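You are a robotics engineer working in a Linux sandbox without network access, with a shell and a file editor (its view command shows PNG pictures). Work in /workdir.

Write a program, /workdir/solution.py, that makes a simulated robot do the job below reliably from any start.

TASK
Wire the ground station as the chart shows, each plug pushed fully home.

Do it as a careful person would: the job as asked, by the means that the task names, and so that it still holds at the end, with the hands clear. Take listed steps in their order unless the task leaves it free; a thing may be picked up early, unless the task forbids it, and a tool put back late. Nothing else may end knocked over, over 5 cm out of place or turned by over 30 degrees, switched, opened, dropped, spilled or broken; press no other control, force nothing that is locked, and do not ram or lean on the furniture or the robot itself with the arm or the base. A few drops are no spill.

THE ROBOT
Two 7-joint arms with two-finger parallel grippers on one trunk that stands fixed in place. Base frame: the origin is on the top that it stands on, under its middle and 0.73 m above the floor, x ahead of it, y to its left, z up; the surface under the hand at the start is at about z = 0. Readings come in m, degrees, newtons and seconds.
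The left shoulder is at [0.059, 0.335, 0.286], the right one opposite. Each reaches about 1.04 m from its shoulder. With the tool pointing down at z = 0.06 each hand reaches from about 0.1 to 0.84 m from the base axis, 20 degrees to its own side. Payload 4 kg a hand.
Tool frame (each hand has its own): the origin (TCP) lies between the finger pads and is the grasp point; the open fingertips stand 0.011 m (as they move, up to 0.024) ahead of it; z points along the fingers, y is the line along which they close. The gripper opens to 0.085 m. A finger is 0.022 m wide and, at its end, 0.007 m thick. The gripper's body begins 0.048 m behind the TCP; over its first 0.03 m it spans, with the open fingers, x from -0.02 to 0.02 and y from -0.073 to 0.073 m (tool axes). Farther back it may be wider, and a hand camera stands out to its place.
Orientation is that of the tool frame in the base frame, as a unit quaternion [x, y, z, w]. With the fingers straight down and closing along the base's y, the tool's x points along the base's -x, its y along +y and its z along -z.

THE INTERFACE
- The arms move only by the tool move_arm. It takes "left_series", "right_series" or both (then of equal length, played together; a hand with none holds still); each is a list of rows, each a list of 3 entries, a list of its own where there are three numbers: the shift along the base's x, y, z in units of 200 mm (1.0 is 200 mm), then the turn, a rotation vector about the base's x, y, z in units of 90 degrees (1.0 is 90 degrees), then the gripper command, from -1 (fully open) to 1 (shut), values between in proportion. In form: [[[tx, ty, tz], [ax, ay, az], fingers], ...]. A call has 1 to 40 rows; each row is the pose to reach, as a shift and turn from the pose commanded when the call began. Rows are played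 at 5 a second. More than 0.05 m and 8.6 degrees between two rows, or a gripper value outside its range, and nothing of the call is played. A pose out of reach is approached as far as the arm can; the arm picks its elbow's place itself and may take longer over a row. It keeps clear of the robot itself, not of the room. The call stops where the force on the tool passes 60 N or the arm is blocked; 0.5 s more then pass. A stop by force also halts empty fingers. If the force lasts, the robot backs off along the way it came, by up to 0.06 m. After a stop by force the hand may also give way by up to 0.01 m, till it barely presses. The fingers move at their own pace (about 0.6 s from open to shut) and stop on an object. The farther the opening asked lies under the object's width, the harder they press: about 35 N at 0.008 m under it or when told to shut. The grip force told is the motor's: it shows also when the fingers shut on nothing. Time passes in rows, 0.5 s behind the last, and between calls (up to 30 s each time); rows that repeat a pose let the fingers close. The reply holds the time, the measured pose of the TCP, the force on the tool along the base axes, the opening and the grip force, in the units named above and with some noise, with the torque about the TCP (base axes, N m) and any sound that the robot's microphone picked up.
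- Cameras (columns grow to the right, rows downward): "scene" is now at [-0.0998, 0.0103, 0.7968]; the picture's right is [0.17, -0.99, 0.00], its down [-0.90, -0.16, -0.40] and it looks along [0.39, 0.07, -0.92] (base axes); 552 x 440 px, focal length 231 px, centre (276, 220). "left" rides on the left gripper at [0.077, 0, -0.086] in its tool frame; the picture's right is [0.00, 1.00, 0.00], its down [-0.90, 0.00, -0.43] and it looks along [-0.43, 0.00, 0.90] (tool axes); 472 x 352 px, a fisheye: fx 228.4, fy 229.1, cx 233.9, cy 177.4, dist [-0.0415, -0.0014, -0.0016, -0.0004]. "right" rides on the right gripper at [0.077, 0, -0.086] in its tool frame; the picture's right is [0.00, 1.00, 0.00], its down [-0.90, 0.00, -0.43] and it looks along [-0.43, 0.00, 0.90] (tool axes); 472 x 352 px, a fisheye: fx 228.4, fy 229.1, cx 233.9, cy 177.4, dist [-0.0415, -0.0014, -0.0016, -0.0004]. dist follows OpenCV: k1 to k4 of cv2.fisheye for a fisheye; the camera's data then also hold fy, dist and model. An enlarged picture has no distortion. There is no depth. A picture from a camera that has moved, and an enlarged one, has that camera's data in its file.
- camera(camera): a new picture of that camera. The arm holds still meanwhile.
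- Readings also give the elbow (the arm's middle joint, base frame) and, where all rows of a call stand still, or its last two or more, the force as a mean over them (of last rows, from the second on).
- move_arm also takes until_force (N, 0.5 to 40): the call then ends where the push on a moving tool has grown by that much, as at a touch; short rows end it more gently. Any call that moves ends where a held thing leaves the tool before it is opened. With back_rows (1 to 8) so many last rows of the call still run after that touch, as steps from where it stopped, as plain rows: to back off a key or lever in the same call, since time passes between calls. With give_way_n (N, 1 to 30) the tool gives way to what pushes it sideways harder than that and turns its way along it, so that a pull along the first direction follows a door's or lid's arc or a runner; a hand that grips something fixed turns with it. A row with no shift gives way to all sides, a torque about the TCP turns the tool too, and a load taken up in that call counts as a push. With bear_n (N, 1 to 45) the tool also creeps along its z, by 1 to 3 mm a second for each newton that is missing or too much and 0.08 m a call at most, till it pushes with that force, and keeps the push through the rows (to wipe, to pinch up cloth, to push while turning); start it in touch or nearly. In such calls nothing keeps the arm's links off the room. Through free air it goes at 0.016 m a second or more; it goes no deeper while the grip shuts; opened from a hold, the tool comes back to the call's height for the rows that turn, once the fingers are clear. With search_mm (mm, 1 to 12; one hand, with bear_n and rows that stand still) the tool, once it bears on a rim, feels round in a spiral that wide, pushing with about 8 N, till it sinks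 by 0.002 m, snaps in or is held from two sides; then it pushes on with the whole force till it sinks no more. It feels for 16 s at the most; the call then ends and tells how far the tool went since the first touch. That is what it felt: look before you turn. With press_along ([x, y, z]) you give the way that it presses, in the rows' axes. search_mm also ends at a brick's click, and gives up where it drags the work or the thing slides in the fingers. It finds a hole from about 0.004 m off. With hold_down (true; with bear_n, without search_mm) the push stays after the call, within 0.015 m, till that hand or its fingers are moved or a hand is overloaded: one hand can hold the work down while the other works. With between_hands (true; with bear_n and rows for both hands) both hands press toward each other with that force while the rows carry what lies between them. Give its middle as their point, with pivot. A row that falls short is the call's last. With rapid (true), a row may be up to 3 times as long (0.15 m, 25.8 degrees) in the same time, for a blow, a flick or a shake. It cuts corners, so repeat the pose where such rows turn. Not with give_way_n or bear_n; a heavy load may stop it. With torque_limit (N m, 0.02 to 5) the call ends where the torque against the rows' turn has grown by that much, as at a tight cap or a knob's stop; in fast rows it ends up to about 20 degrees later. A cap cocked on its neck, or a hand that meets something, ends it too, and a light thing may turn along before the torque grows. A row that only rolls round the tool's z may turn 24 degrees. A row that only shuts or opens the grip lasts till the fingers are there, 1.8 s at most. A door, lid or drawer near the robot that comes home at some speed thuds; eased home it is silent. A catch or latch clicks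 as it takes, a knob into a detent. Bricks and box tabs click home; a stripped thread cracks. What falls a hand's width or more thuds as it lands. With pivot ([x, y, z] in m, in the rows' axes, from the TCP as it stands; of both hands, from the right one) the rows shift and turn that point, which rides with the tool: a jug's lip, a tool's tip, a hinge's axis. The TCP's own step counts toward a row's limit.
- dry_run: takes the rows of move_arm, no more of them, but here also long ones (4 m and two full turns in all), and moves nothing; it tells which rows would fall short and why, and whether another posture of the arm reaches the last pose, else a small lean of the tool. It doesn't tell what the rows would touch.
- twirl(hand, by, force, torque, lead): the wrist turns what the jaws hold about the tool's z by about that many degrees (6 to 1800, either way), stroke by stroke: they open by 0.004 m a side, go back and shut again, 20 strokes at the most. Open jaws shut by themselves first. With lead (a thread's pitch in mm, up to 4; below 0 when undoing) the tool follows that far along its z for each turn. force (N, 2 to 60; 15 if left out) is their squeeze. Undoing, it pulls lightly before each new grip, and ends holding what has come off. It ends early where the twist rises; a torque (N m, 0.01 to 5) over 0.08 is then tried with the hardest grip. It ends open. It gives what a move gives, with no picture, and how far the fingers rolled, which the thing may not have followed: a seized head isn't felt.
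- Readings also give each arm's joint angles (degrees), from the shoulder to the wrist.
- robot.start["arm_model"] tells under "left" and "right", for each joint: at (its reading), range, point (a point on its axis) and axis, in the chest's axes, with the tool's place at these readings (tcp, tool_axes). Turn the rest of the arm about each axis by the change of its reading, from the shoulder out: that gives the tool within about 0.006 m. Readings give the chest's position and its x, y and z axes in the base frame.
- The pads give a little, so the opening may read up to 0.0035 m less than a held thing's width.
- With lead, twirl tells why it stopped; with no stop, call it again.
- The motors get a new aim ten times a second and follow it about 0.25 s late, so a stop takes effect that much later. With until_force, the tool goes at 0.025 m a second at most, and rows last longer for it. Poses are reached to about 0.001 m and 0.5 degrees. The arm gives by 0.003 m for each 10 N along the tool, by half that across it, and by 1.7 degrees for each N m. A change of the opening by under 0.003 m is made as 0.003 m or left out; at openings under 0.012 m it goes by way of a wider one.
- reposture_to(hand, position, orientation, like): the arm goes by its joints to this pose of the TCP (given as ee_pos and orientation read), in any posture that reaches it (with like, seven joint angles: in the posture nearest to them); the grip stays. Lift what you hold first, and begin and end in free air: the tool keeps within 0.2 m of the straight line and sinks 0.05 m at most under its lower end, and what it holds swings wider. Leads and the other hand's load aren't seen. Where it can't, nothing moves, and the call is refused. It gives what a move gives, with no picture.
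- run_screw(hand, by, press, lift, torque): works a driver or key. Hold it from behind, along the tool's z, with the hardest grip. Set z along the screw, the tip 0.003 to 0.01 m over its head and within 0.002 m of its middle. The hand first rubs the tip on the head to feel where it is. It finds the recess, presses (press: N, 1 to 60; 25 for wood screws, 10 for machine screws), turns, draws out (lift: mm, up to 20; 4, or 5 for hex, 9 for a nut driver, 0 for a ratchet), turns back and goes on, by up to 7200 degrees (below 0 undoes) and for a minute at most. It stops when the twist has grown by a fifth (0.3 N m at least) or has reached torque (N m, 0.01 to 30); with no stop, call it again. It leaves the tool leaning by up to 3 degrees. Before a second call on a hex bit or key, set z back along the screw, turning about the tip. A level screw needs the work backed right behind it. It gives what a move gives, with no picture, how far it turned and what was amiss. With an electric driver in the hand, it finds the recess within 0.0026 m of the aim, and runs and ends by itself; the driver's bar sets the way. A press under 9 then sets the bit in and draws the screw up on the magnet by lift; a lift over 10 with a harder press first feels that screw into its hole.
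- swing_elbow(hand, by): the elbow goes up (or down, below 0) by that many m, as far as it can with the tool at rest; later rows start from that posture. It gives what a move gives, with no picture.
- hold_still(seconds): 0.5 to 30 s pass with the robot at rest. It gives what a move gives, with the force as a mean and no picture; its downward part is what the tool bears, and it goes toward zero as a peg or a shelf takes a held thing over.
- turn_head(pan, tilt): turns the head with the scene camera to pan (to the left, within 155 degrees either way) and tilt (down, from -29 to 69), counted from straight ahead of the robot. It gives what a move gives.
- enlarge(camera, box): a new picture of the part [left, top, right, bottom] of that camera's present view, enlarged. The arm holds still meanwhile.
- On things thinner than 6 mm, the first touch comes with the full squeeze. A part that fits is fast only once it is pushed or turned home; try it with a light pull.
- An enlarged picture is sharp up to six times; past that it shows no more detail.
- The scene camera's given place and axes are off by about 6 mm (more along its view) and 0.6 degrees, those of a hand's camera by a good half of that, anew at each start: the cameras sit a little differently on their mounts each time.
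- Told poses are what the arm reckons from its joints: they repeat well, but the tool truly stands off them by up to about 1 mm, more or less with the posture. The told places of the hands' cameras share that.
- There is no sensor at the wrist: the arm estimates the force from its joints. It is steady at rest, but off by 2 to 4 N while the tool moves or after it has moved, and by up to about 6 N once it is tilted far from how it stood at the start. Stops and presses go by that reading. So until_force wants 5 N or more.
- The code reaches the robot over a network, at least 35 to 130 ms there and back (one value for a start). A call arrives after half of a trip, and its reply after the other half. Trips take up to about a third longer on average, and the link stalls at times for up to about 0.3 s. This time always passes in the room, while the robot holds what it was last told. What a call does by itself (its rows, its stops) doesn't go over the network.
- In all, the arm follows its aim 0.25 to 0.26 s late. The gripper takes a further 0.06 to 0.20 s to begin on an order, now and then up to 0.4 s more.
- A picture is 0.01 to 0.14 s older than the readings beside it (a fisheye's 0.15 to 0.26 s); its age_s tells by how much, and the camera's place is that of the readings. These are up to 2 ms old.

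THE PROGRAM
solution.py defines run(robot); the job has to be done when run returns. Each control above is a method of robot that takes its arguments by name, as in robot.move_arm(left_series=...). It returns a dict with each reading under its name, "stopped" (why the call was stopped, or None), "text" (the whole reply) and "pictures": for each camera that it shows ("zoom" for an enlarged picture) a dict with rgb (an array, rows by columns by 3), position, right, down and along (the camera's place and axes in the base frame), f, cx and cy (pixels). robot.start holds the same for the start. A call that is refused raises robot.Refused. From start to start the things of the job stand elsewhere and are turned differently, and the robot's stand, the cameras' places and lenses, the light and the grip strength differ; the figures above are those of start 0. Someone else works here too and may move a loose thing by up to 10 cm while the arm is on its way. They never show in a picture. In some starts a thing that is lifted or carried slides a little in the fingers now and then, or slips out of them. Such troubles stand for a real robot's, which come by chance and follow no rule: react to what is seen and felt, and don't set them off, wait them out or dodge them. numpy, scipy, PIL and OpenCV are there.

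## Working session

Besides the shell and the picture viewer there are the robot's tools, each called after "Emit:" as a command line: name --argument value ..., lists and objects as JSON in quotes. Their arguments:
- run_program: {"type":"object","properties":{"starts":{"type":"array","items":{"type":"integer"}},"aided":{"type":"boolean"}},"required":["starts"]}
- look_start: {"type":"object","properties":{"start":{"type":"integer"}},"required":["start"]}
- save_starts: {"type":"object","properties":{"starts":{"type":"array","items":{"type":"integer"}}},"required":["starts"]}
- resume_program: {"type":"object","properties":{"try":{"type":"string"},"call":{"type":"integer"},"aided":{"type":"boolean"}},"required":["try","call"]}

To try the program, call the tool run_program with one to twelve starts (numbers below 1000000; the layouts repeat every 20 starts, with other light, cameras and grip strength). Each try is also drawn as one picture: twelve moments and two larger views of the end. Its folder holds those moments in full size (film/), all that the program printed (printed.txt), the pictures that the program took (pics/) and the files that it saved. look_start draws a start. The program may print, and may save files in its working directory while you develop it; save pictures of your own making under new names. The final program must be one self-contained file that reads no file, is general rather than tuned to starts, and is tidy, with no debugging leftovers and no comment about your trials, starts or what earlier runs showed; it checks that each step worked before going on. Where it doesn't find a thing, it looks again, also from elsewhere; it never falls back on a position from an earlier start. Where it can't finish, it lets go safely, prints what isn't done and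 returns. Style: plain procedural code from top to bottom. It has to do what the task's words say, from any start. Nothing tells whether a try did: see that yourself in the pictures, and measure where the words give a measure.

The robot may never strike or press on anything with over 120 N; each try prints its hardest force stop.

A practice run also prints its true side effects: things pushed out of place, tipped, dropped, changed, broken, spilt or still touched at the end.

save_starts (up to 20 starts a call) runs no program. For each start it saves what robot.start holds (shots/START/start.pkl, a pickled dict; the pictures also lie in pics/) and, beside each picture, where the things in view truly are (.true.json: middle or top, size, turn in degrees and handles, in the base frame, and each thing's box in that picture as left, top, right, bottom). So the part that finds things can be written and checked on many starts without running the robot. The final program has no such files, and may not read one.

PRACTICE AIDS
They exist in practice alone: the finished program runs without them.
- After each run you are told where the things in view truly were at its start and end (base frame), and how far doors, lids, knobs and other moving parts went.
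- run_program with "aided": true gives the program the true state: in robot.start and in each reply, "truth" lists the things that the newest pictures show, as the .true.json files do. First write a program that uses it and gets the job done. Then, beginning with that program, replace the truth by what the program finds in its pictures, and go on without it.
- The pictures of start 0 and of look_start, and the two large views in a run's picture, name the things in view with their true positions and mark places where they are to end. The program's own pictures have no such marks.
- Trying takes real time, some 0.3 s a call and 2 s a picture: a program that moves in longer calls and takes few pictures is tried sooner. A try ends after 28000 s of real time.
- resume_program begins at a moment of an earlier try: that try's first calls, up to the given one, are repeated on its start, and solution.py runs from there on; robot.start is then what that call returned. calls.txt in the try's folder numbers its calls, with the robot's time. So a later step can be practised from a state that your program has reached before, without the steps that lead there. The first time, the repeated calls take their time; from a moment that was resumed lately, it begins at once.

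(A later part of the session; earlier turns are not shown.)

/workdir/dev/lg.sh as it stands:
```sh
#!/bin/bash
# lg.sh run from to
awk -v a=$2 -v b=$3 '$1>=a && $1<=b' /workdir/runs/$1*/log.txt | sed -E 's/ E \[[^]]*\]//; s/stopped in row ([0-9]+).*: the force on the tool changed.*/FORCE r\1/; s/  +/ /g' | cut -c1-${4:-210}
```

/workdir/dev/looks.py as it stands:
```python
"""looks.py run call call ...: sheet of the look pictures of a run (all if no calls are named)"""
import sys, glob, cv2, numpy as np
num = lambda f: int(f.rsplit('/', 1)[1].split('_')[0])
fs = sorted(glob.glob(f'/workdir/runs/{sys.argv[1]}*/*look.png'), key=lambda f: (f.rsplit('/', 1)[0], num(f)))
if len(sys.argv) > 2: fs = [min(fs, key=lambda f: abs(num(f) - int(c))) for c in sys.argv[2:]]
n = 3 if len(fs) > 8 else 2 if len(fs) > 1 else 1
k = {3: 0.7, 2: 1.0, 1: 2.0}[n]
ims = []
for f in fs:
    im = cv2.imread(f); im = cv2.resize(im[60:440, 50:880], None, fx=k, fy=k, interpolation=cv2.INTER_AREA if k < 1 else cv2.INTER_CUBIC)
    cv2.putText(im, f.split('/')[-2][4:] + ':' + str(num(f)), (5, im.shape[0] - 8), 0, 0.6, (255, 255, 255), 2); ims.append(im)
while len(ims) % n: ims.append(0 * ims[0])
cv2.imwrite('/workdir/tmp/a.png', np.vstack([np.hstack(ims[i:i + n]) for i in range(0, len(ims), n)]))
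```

View /workdir/tmp/a.png

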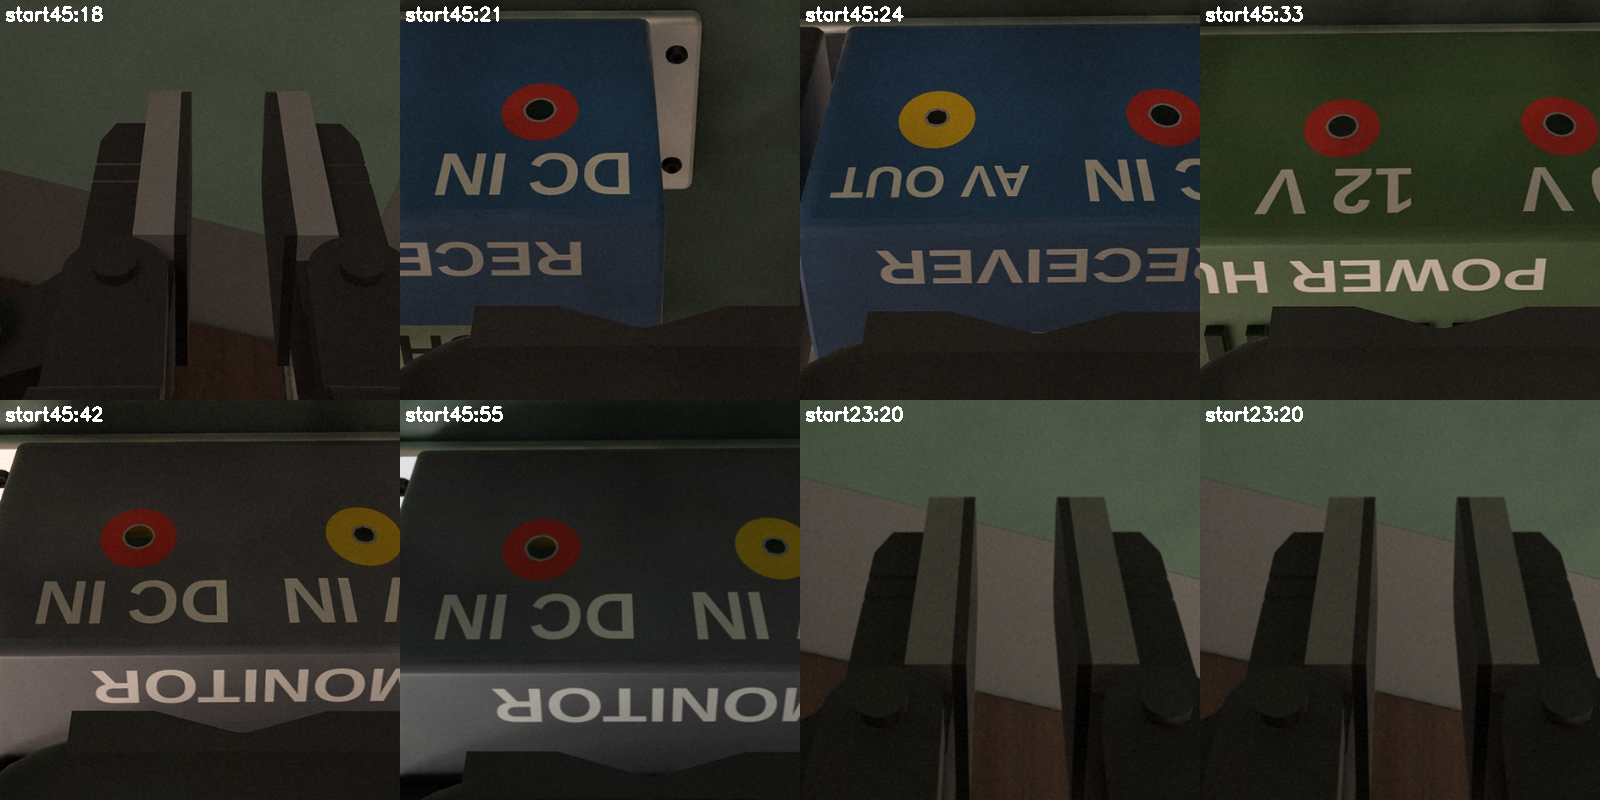

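```bash
cd /workdir && L() { dev/lg.sh $1 $2 $3 400 | sed -E 's/ J \[[^]]*\]//' | cut -c1-${4:-170}; }; echo == 23; L 016_start23 218 228 260; L 016_start23 378 390; echo == 39; grep -n "60 N\|61 N\|passed" runs/016_start39/log.txt | cut -c1-250; L 016_start39 43 50;  L 016_start39 55 58; L 016_start39 65 68; echo == 22; L 016_start22 226 233; L 016_start22 281 289;  L 016_start22 387 390 300; echo == 37; L 016_start37 264 272
```

```text
== 23
 218 321.0 STEP Y (-89,168,72;0.68) left tips 4.5 open 21 lean 0 run None to 4 cost 0.83 1.5s
 218 321.0 take []
 219 328.7 > l 14 [0.4956, 0.3109, 0.0833] F [-0.3, 0.9, -0.2] w 0.0207 1.8s
 220 328.7 SIGHT l d [ 1.5 -0.5] turn -2 score 0.86
 221 330.3 > l 3 [0.4968, 0.3094, 0.0451] F [0.5, 1.5, -0.4] w 0.0207 1.2s
 222 332.1 > l 6 {'until_force': 8} [0.4965, 0.3088, 0.0291] F [0.8, 0.8, 0.5] w 0.0207 2.4s
 223 338.2 > l 3 [0.4964, 0.3089, 0.0291] F [0.2, 1.3, -0.5] w 0.0132 10.7s
 223 338.2 = True
 223 338.2 plug_in []
 224 341.8 > l 15 [0.431, 0.1936, 0.0652] F [1.6, -0.4, 0.1] w 0.0123 pop 10.7s
 225 341.8 HOLD prior [-6.1 0. 23.1] None
 225 341.8 lay_aside []
 226 350.9 > l 12 {'until_force': 12} [0.3601, 0.2643, 0.047] F [0.4, 1.7, 1.2] w 0.0123 14.5s
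 227 352.6 > l 5 {'until_force': 8} [0.3596, 0.2643, 0.0333] F [-1.4, 1.9, 6.3] w 0.0123 3.2s
 228 354.9 > l 3 [0.3586, 0.2641, 0.034] F [0.3, -0.1, 0.5] w 0.0249 2.8s
 378 572.6 > l 3 [0.3114, 0.3583, 0.026] F [1.3, 0.4, 0.5] w 0.012 1.7s
 378 572.6 = True
 378 572.6 plug_in []
 379 577.3 > l 20 [0.3883, 0.1514, 0.0621] F [-0.6, -0.5, 0.4] w 0.012 8.7s
 380 577.3 HOLD prior [-5.7 0. 20. ] (array([-7.1, 0. , 20. ]), 'pitch 0.0 slide -1.4')
 381 578.9 > l 4 [0.4031, 0.1364, 0.0617] F [0.7, 0.2, -0.5] w 0.012 2.3s
 381 578.9 push_home [left 5]
 382 580.4 > l 13 {'until_force': 7} [0.4064, 0.1331, 0.0619] F [1.1, 0.9, 0.2] w 0.012 FORCE r4
 383 592.1 > l 3 {'bear_n': 20, 'search_mm': 5} [0.4137, 0.1274, 0.0661] F [0.3, 0.9, 0.0] w 0.012 [[0.0053, -0.0048, 0.0042]] stopped in row 3 (left hand): it sank and b
 384 594.2 > l 12 {'until_force': 28} [0.4142, 0.127, 0.0665] F [-0.3, 1.6, 0.2] w 0.012 FORCE r7
 384 594.2 = True
 385 595.6 > l 3 [0.4142, 0.127, 0.0664] F [0.2, 0.7, 0.3] w 0.0207 1.7s
 386 597.1 > l 4 [0.4221, 0.1197, 0.1204] F [1.4, 0.3, 0.6] w 0.0207 1.1s
 387 597.1 SIGHT l S5 d [-5.7 -0. ] turn 0 score 0.87
 387 597.1 = False
 388 601.7 > l 18 [0.3408, 0.5895, 0.2205] F [1.1, -0.5, -2.0] w 0.0207 2.8s
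 389 603.9 > l 0 [0.3411, 0.589, 0.2202] F [1.0, 0.9, 0.1] w 0.0207 1.3s
== 39
110: 112  196.4   > l 0  [0.5027, 0.2585, 0.1352] F [0.8, -1.0, -2.0] w 0.0249 J [-58, 48, -64, 129, -84, -5, 72] E [0.21, 0.6, 0.57]   stopped (left hand): the force on the tool passed its limit at 61 N (the readings are from after the stop); th 3.6
 43 47.5 STEP R (-26,106,82;0.80) left tips 7.5 open 21 lean 25 run None to [-117. 101.] cost 1.52 1.6s
 43 47.5 take []
 44 55.8 > l 19 [0.4116, 0.1094, 0.0783] F [1.0, -2.1, -1.8] w 0.0207 2.9s
 45 55.8 SIGHT l d [1.7 0.2] turn -1 score 0.87
 46 57.2 > l 3 [0.4285, 0.11, 0.043] F [1.0, -3.4, -0.2] w 0.0207 1.0s
 47 59.0 > l 6 {'until_force': 8} [0.4347, 0.1098, 0.0319] F [0.8, -2.0, 0.1] w 0.0207 FORCE r6
 48 60.2 > l 3 [0.4346, 0.1098, 0.0319] F [0.8, -2.2, 0.6] w 0.0207 1.8s
 49 61.5 > l 4 [0.4113, 0.1099, 0.0815] F [1.6, -2.8, 0.3] w 0.0207 1.9s
 49 61.5 = False
 50 65.7 > l 17 [0.3415, 0.5888, 0.2199] F [1.4, -2.5, 0.9] w 0.0207 3.2s
 55 74.2 SIGHT l d [ 1.6 -0.2] turn -2 score 0.87
 56 75.7 > l 3 [0.4255, 0.1093, 0.0418] F [0.1, -1.8, -0.6] w 0.0207 0.7s
 57 77.5 > l 5 {'until_force': 8} [0.4329, 0.1084, 0.0325] F [-0.1, -2.6, 1.1] w 0.0207 FORCE r5
 58 78.6 > l 3 [0.4327, 0.1084, 0.0325] F [0.4, -2.8, 0.9] w 0.0207 1.4s
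 65 94.6 SIGHT r d [ 2.4 -0.3] turn 0 score 0.85
 66 96.0 > r 3 [0.4268, 0.1085, 0.0427] F [-1.2, -0.1, -0.2] w 0.0213 0.9s
 67 98.1 > r 6 {'until_force': 8} [0.434, 0.1107, 0.0326] F [-2.4, -0.9, 0.7] w 0.0213 FORCE r6
 68 99.3 > r 3 [0.4338, 0.1107, 0.0325] F [-2.0, -0.8, 1.0] w 0.0213 1.4s
== 22
 226 405.1 > l 3 [0.26, 0.0822, 0.0256] F [-0.8, 0.4, 0.1] w 0.012 1.5s
 226 405.1 = True
 226 405.1 plug_in []
 227 409.6 > l 20 [0.4133, 0.0951, 0.0615] F [-1.1, 0.3, -0.6] w 0.012 9.3s
 228 409.6 HOLD prior [-6.4 0. 19.6] (array([-4.4, 0. , 19.6]), 'pitch 0.0 slide 2.0')
 229 411.1 > l 4 [0.4363, 0.0951, 0.0616] F [-2.3, -0.8, -0.7] w 0.012 2.7s
 229 411.1 push_home [left 3]
 230 413.1 > l 13 {'until_force': 7} [0.4482, 0.0956, 0.0627] F [-4.7, -0.2, 0.2] w 0.012 FORCE r8
 231 415.4 > l 12 {'until_force': 28} [0.4528, 0.0955, 0.0631] F [-1.0, 1.6, -0.6] w 0.012 FORCE r8
 231 415.4 = True
 232 416.9 > l 3 [0.4528, 0.0954, 0.0631] F [-0.7, 1.2, 0.4] w 0.0208 1.3s
 233 418.3 > l 4 [0.4533, 0.0953, 0.1184] F [-1.4, -0.4, -1.9] w 0.0208 0.9s
 281 514.5 > r 3 [0.3245, -0.2555, 0.0261] F [1.6, -0.9, -0.3] w 0.012 2.7s
 281 514.5 = True
 281 514.5 plug_in []
 282 518.5 > r 17 [0.4184, -0.1192, 0.0618] F [-0.5, -1.7, 0.6] w 0.012 7.9s
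 283 518.5 HOLD prior [-5.2 -0. 20.1] (array([-5.1, 0. , 20.1]), 'pitch 0.0 slide 0.1')
 284 519.9 > r 4 [0.4409, -0.1199, 0.062] F [0.9, -1.0, 0.0] w 0.012 2.6s
 284 519.9 push_home [right 7]
 285 521.5 > r 13 {'until_force': 7} [0.4478, -0.1209, 0.062] F [2.6, -1.8, -1.6] w 0.012 FORCE r5
 286 538.7 > r 3 {'bear_n': 20, 'search_mm': 5} [0.452, -0.1236, 0.0657] F [-0.4, 0.3, 0.1] w 0.012 [[0.0034, -0.0027, 0.0036]] stopped in row 3 (right hand): it sank and
 287 540.8 > r 12 {'until_force': 28} [0.4525, -0.1235, 0.066] F [-0.9, -1.0, -1.1] w 0.012 FORCE r7
 287 540.8 = True
 288 542.1 > r 3 [0.4524, -0.1235, 0.066] F [0.4, -0.5, -0.5] w 0.0208 2.0s
 289 543.5 > r 4 [0.4611, -0.1265, 0.1205] F [0.7, -0.6, -1.8] w 0.0208 1.0s
 387 720.4 > r 12 {'until_force': 38} [0.4582, 0.1479, 0.0635] F [-32.7, -13.4, 5.4] w 0.012 snap 6.5s
 387 720.4 = True
 388 721.9 > r 3 [0.4616, 0.1521, 0.0632] F [-25.0, -4.3, 1.8] w 0.0212 1.7s
 389 723.8 > r 4 [0.462, 0.1453, 0.0827] F [-0.2, -1.3, 1.1] w 0.0208 stopped in row 4 (right hand): the arm was blocked (hand on something outside); the commanded pose is now the 1.2s
 390 723.8 SIGHT r S2 d [-0.4 -1.2] turn 0 score 0.81
 390 723.8 = True
== 37
 264 461.1 > l 3 [0.2925, 0.1203, 0.0289] F [1.0, -0.8, -0.2] w 0.012 2.3s
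 264 461.1 = True
 264 461.1 plug_in []
 265 465.4 > l 19 [0.4214, -0.0142, 0.0644] F [1.5, 2.3, -0.9] w 0.012 11.1s
 266 465.4 HOLD prior [-6.8 0. 22.9] (array([-5.9, 0. , 22.9]), 'pitch 0.2 slide 0.9')
 267 466.9 > l 4 [0.4424, -0.0161, 0.0645] F [-0.5, 4.2, -2.1] w 0.012 5.6s
 267 466.9 push_home [left 5]
 268 468.4 > l 13 {'until_force': 7} [0.4488, -0.017, 0.0651] F [-0.9, 1.8, -0.7] w 0.012 FORCE r5
 269 480.3 > l 3 {'bear_n': 20, 'search_mm': 5} [0.4543, -0.0152, 0.0687] F [-0.1, 0.2, -0.4] w 0.012 [[0.0053, 0.0018, 0.0036]] stopped in row 3 (left hand): it sank and
 270 482.3 > l 12 {'until_force': 28} [0.4554, -0.0154, 0.0693] F [-1.2, -0.4, -1.1] w 0.012 FORCE r7
 270 482.3 = True
 271 483.7 > l 3 [0.4554, -0.0154, 0.0692] F [0.6, -0.7, -0.1] w 0.0208 2.0s
 272 485.1 > l 4 [0.4656, -0.0146, 0.1232] F [0.2, 0.5, -1.4] w 0.0208 0.7s
```

```bash
cd /workdir && dev/lg.sh 016_start39 96 117 200; echo; dev/lg.sh 016_start37 49 58 200; echo; grep -h "its limit" runs/016_start23/log.txt | cut -c1-250;  grep -h -B1 "= True" runs/016*/log.txt | grep -E "> [lr] 3 " | sed -E 's/.* w ([0-9.]+) .*/\1/' | sort | uniq -c | tr '\n' ' '
```

```text
 96 160.2 > l 16 [0.342, 0.5892, 0.2197] F [0.4, -2.2, -1.2] w 0.0252 J [1, 22, 60, 106, -22, 63, 145] 1.9s
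 97 161.9 > l 0 [0.3414, 0.5891, 0.2202] F [0.9, -2.2, -1.4] w 0.0252 J [-14, 17, 36, 106, -11, 60, 133] 0.9s
 99 161.9 LOOK R (-225,-253,-86;0.78) (-250,186,91;0.82) | R (-69,222,91;0.80) (-57,-213,-77;0.76) | R (-109,126,83;0.81) (-93,-310,-97;0.76) | Y (-115,-125,-84;0.71) (-41,301,83;0.74) | Y (-190,-171,
 100 161.9 STEP Y (-41,301,83;0.74) left tips 4.5 open 21 lean 13 run None to [-107. 275.] cost 1.21 2.2s
 100 161.9 take []
 101 170.6 > l 13 [0.4117, 0.3039, 0.0804] F [0.4, -3.1, 0.0] w 0.0213 J [12, 23, 9, 134, -16, 10, 107] 1.4s
 102 170.6 SIGHT l d [2.9 0.9] turn -3 score 0.89
 103 172.0 > l 3 [0.4228, 0.3046, 0.043] F [0.3, -2.2, 0.1] w 0.0213 J [7, 30, 3, 134, -15, 1, 109] 0.8s
 104 173.8 > l 6 {'until_force': 8} [0.4265, 0.3053, 0.0274] F [0.6, -1.8, -0.5] w 0.0213 J [5, 33, 0, 134, -15, -1, 109] 1.0s
 105 175.2 > l 3 [0.4267, 0.3054, 0.0281] F [0.6, -1.5, 2.2] w 0.0123 J [5, 33, 0, 134, -15, -1, 109] 1.2s
 105 175.2 = True
 105 175.2 shift []
 106 179.3 > l 6 {'until_force': 12} [0.3603, 0.2839, 0.044] F [0.5, -2.2, 0.2] w 0.0123 J [12, 27, 1, 144, -18, -5, 103] 6.4s
 107 180.8 > l 5 {'until_force': 8} [0.3624, 0.2838, 0.0287] F [-0.3, -1.1, 1.1] w 0.0123 J [0, 32, -14, 145, -46, -14, 131] 2.1s
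 108 182.2 > l 3 [0.3624, 0.2838, 0.0287] F [-0.4, -1.2, 1.2] w 0.0249 J [0, 32, -14, 145, -46, -14, 131] 1.1s
 109 187.3 > l 4 [0.3497, 0.2834, 0.0814] F [-0.2, -2.7, 0.0] w 0.0249 J [-39, 54, -85, 143, -95, -61, 172] 2.2s
 110 189.4 > l 12 [0.3468, 0.3592, 0.1527] F [0.4, -2.5, -1.4] w 0.0249 J [-44, 86, -133, 135, -114, -117, 175] 1.0s
 110 189.4 take_posture [left False]
 111 190.1 > l 12 [0.347, 0.3609, 0.1539] F [0.1, -2.1, -1.2] w 0.0249 J [-44, 86, -133, 135, -114, -117, 175] 0.5s
 112 196.4 > l 0 [0.5027, 0.2585, 0.1352] F [0.8, -1.0, -2.0] w 0.0249 J [-58, 48, -64, 129, -84, -5, 72] stopped (left hand): the force on the tool passed its limit at 61 N (the readings are from aft
 113 199.9 > l 12 [0.523, 0.5235, 0.2874] F [0.1, -1.1, -1.4] w 0.0249 J [-56, 45, -75, 73, -135, -91, 110] 2.2s
 114 210.6 > l 0 [0.5221, 0.5222, 0.286] F [-0.3, -2.2, -1.4] w 0.0249 J [-19, 27, 4, 74, -2, 78, 122] 5.6s
 115 212.6 > l 7 [0.3411, 0.5893, 0.2197] F [-0.2, -2.5, -0.4] w 0.0249 J [-33, 15, 11, 106, -3, 58, 124] 1.3s
 117 212.6 LOOK R (-250,186,93;0.83) (-225,-253,-86;0.78) | R (-69,223,91;0.80) (-58,-213,-79;0.75) | R (-108,128,89;0.82) (-93,-310,-97;0.76) | Y (-118,-148,-90;0.72) (-104,283,97;0.76) | Y (-145,266

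 49 67.4 > r 4 {'until_force': 12} [0.3883, -0.2837, 0.0446] F [0.7, 1.1, -0.3] w 0.0128 J [-17, 37, -39, 145, -61, -30, 142] 6.3s
 50 69.0 > r 5 {'until_force': 8} [0.3943, -0.2833, 0.0296] F [0.2, 1.5, 1.4] w 0.0128 J [-17, 41, -39, 144, -57, -33, 139] 2.1s
 51 70.3 > r 3 [0.3943, -0.2831, 0.0295] F [0.0, 1.5, 0.3] w 0.0244 J [-17, 41, -39, 144, -57, -33, 139] 1.7s
 52 71.7 > r 4 [0.3761, -0.2834, 0.0816] F [0.4, 0.6, -1.6] w 0.0244 J [-26, 30, -51, 145, -79, -29, 158] 1.1s
 53 74.7 > r 13 [0.3654, -0.3662, 0.1543] F [-0.3, 2.1, -0.6] w 0.0244 J [-45, 87, -133, 135, -110, -117, 175] 2.7s
 53 74.7 take_posture [right False]
 54 75.5 > r 12 [0.3657, -0.3675, 0.1559] F [-0.3, 1.8, -1.0] w 0.0244 J [-46, 86, -133, 135, -110, -117, 175] 1.2s
 55 85.8 > r 0 [0.4322, -0.5683, 0.2858] F [1.3, 0.9, -0.4] w 0.0252 J [-34, 19, -2, 86, 0, 74, 119] 7.7s
 56 87.2 > r 4 [0.3413, -0.5894, 0.2201] F [-0.3, 1.4, 0.5] w 0.0252 J [-42, 15, 0, 105, 0, 58, 121] 1.4s
 58 87.2 LOOK R (-244,248,89;0.84) (-240,-192,-88;0.84) | R (-120,-284,-79;0.80) (-139,151,91;0.84) | R (-50,138,89;0.82) (-70,-299,-94;0.79) | Y (-154,212,72;0.80) (-84,-193,-60;0.74) | Y (-183,141,7

 405  623.2   > r 4  [0.4146, 0.115, 0.0857] F [-0.6, 1.7, 0.3] w 0.0207 J [37, 50, -26, 75, 22, 59, 68] E [0.32, -0.14, 0.55]   stopped in row 4 (right hand): the force on the tool passed its limit at 60 N (the readings are from after the 1.4s
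      1 0.0016       1 0.002       1 0.0023       1 0.0027       2 0.0028       1 0.0029       1 0.0032       1 0.0053       1 0.0115       1 0.0116       2 0.0117      78 0.012       5 0.0123       4 0.0124       1 0.0125       9 0.0132       1 0.0133       1 0.0136 
```

```bash
cd /workdir && dev/lg.sh 016_start23 396 406 230 | sed -E 's/ J \[[^]]*\]//'; dev/lg.sh 016_start22 383 387 200 | sed -E 's/ J \[[^]]*\]//'; grep -h -B1 "= True" runs/016*/log.txt | grep -E "> [lr] 3 .* w 0.013" | sed -E 's/ J \[.*\]//; s/ +/ /g'; python dev/looks.py 016_start22 42 97 114 154 168 252 275 362
```

```text
 396 603.9 STEP R S5(6.7,0.77) right tips 37.8 open 21 lean 0 run None to 5 cost 0.00 1.7s
 396 603.9 take []
 397 610.6 > r 12 [0.4081, 0.1296, 0.1163] F [0.9, 1.2, 0.0] w 0.0207 2.6s
 398 610.6 SIGHT r S5 d [-0. 1.2] turn 0 score 0.83
 399 612.2 > r 3 [0.4082, 0.1316, 0.0786] F [0.0, 2.6, -1.3] w 0.0207 1.0s
 400 614.1 > r 6 {'until_force': 8} [0.409, 0.1306, 0.0623] F [0.3, 1.7, -0.6] w 0.0207 1.3s
 401 615.7 > r 3 [0.4094, 0.1315, 0.0628] F [1.7, 4.2, -1.8] w 0.012 1.8s
 401 615.7 = True
 401 615.7 plug_in []
 401 615.7 push_home [right 5]
 402 617.2 > r 10 {'until_force': 7} [0.4096, 0.1311, 0.0629] F [-0.1, 3.3, -2.3] w 0.012 FORCE r4
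 403 620.2 > r 12 {'until_force': 28} [0.4144, 0.1265, 0.0646] F [-18.1, 23.2, -0.7] w 0.012 snap 5.7s
 403 620.2 = True
 404 621.9 > r 3 [0.4211, 0.1216, 0.0639] F [-9.9, 18.2, -2.3] w 0.0195 1.7s
 405 623.2 > r 4 [0.4146, 0.115, 0.0857] F [-0.6, 1.7, 0.3] w 0.0207 stopped in row 4 (right hand): the force on the tool passed its limit at 60 N (the readings are from after the 1.4s
 406 623.2 SIGHT r S5 d [ 0.4 -0.8] turn -1 score 0.82
 406 623.2 = True
 383 712.0 HOLD prior [-5.9 -0. 23.2] (array([-5. , 0. , 23.5]), 'pitch -2.9 slide 0.8')
 384 713.2 > r 3 [0.4346, 0.1484, 0.0654] F [0.4, -0.7, -0.1] w 0.012 2.6s
 384 713.2 push_home [right 2]
 385 715.1 > r 14 {'until_force': 7} [0.4439, 0.1475, 0.065] F [-0.9, -3.4, -0.3] w 0.012 FORCE r6
 386 717.4 > r 12 {'until_force': 28} [0.4489, 0.1477, 0.0653] F [-1.6, -1.5, -1.5] w 0.012 FORCE r9
 387 720.4 > r 12 {'until_force': 38} [0.4582, 0.1479, 0.0635] F [-32.7, -13.4, 5.4] w 0.012 snap 6.5s
 387 720.4 = True
 48 61.6 > l 3 [0.4368, 0.091, 0.029] F [0.3, 1.4, 2.6] w 0.0132 1.2s
 64 91.3 > r 3 [0.4367, 0.3088, 0.0291] F [0.8, -1.2, 1.6] w 0.0132 1.2s
 58 73.3 > l 3 [0.6314, 0.3703, 0.0293] F [-0.1, -0.2, 1.1] w 0.0132 1.7s
 76 101.8 > r 3 [0.2982, 0.0499, 0.0293] F [-2.3, 0.6, 2.2] w 0.0132 1.4s
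 223 338.2 > l 3 [0.4964, 0.3089, 0.0291] F [0.2, 1.3, -0.5] w 0.0132 10.7s
 48 61.2 > r 3 [0.4323, -0.2845, 0.0287] F [0.5, 1.7, 3.3] w 0.0132 1.2s
 214 365.3 > l 3 [0.2252, -0.1329, 0.0292] F [-0.7, 1.3, 2.9] w 0.0136 3.7s
 78 119.9 > r 3 [0.4321, -0.1134, 0.0287] F [-0.4, -2.2, 4.0] w 0.0132 1.5s
 91 146.9 > l 3 [0.4358, 0.1092, 0.0299] F [0.4, -3.2, 0.7] w 0.0132 1.2s
 155 286.4 > l 3 [0.3338, -0.1226, 0.0296] F [1.5, -2.9, 2.6] w 0.0132 1.7s
 76 79.5 > r 3 [0.2403, -0.0233, 0.0295] F [2.1, -0.1, 3.3] w 0.0133 1.6s
```

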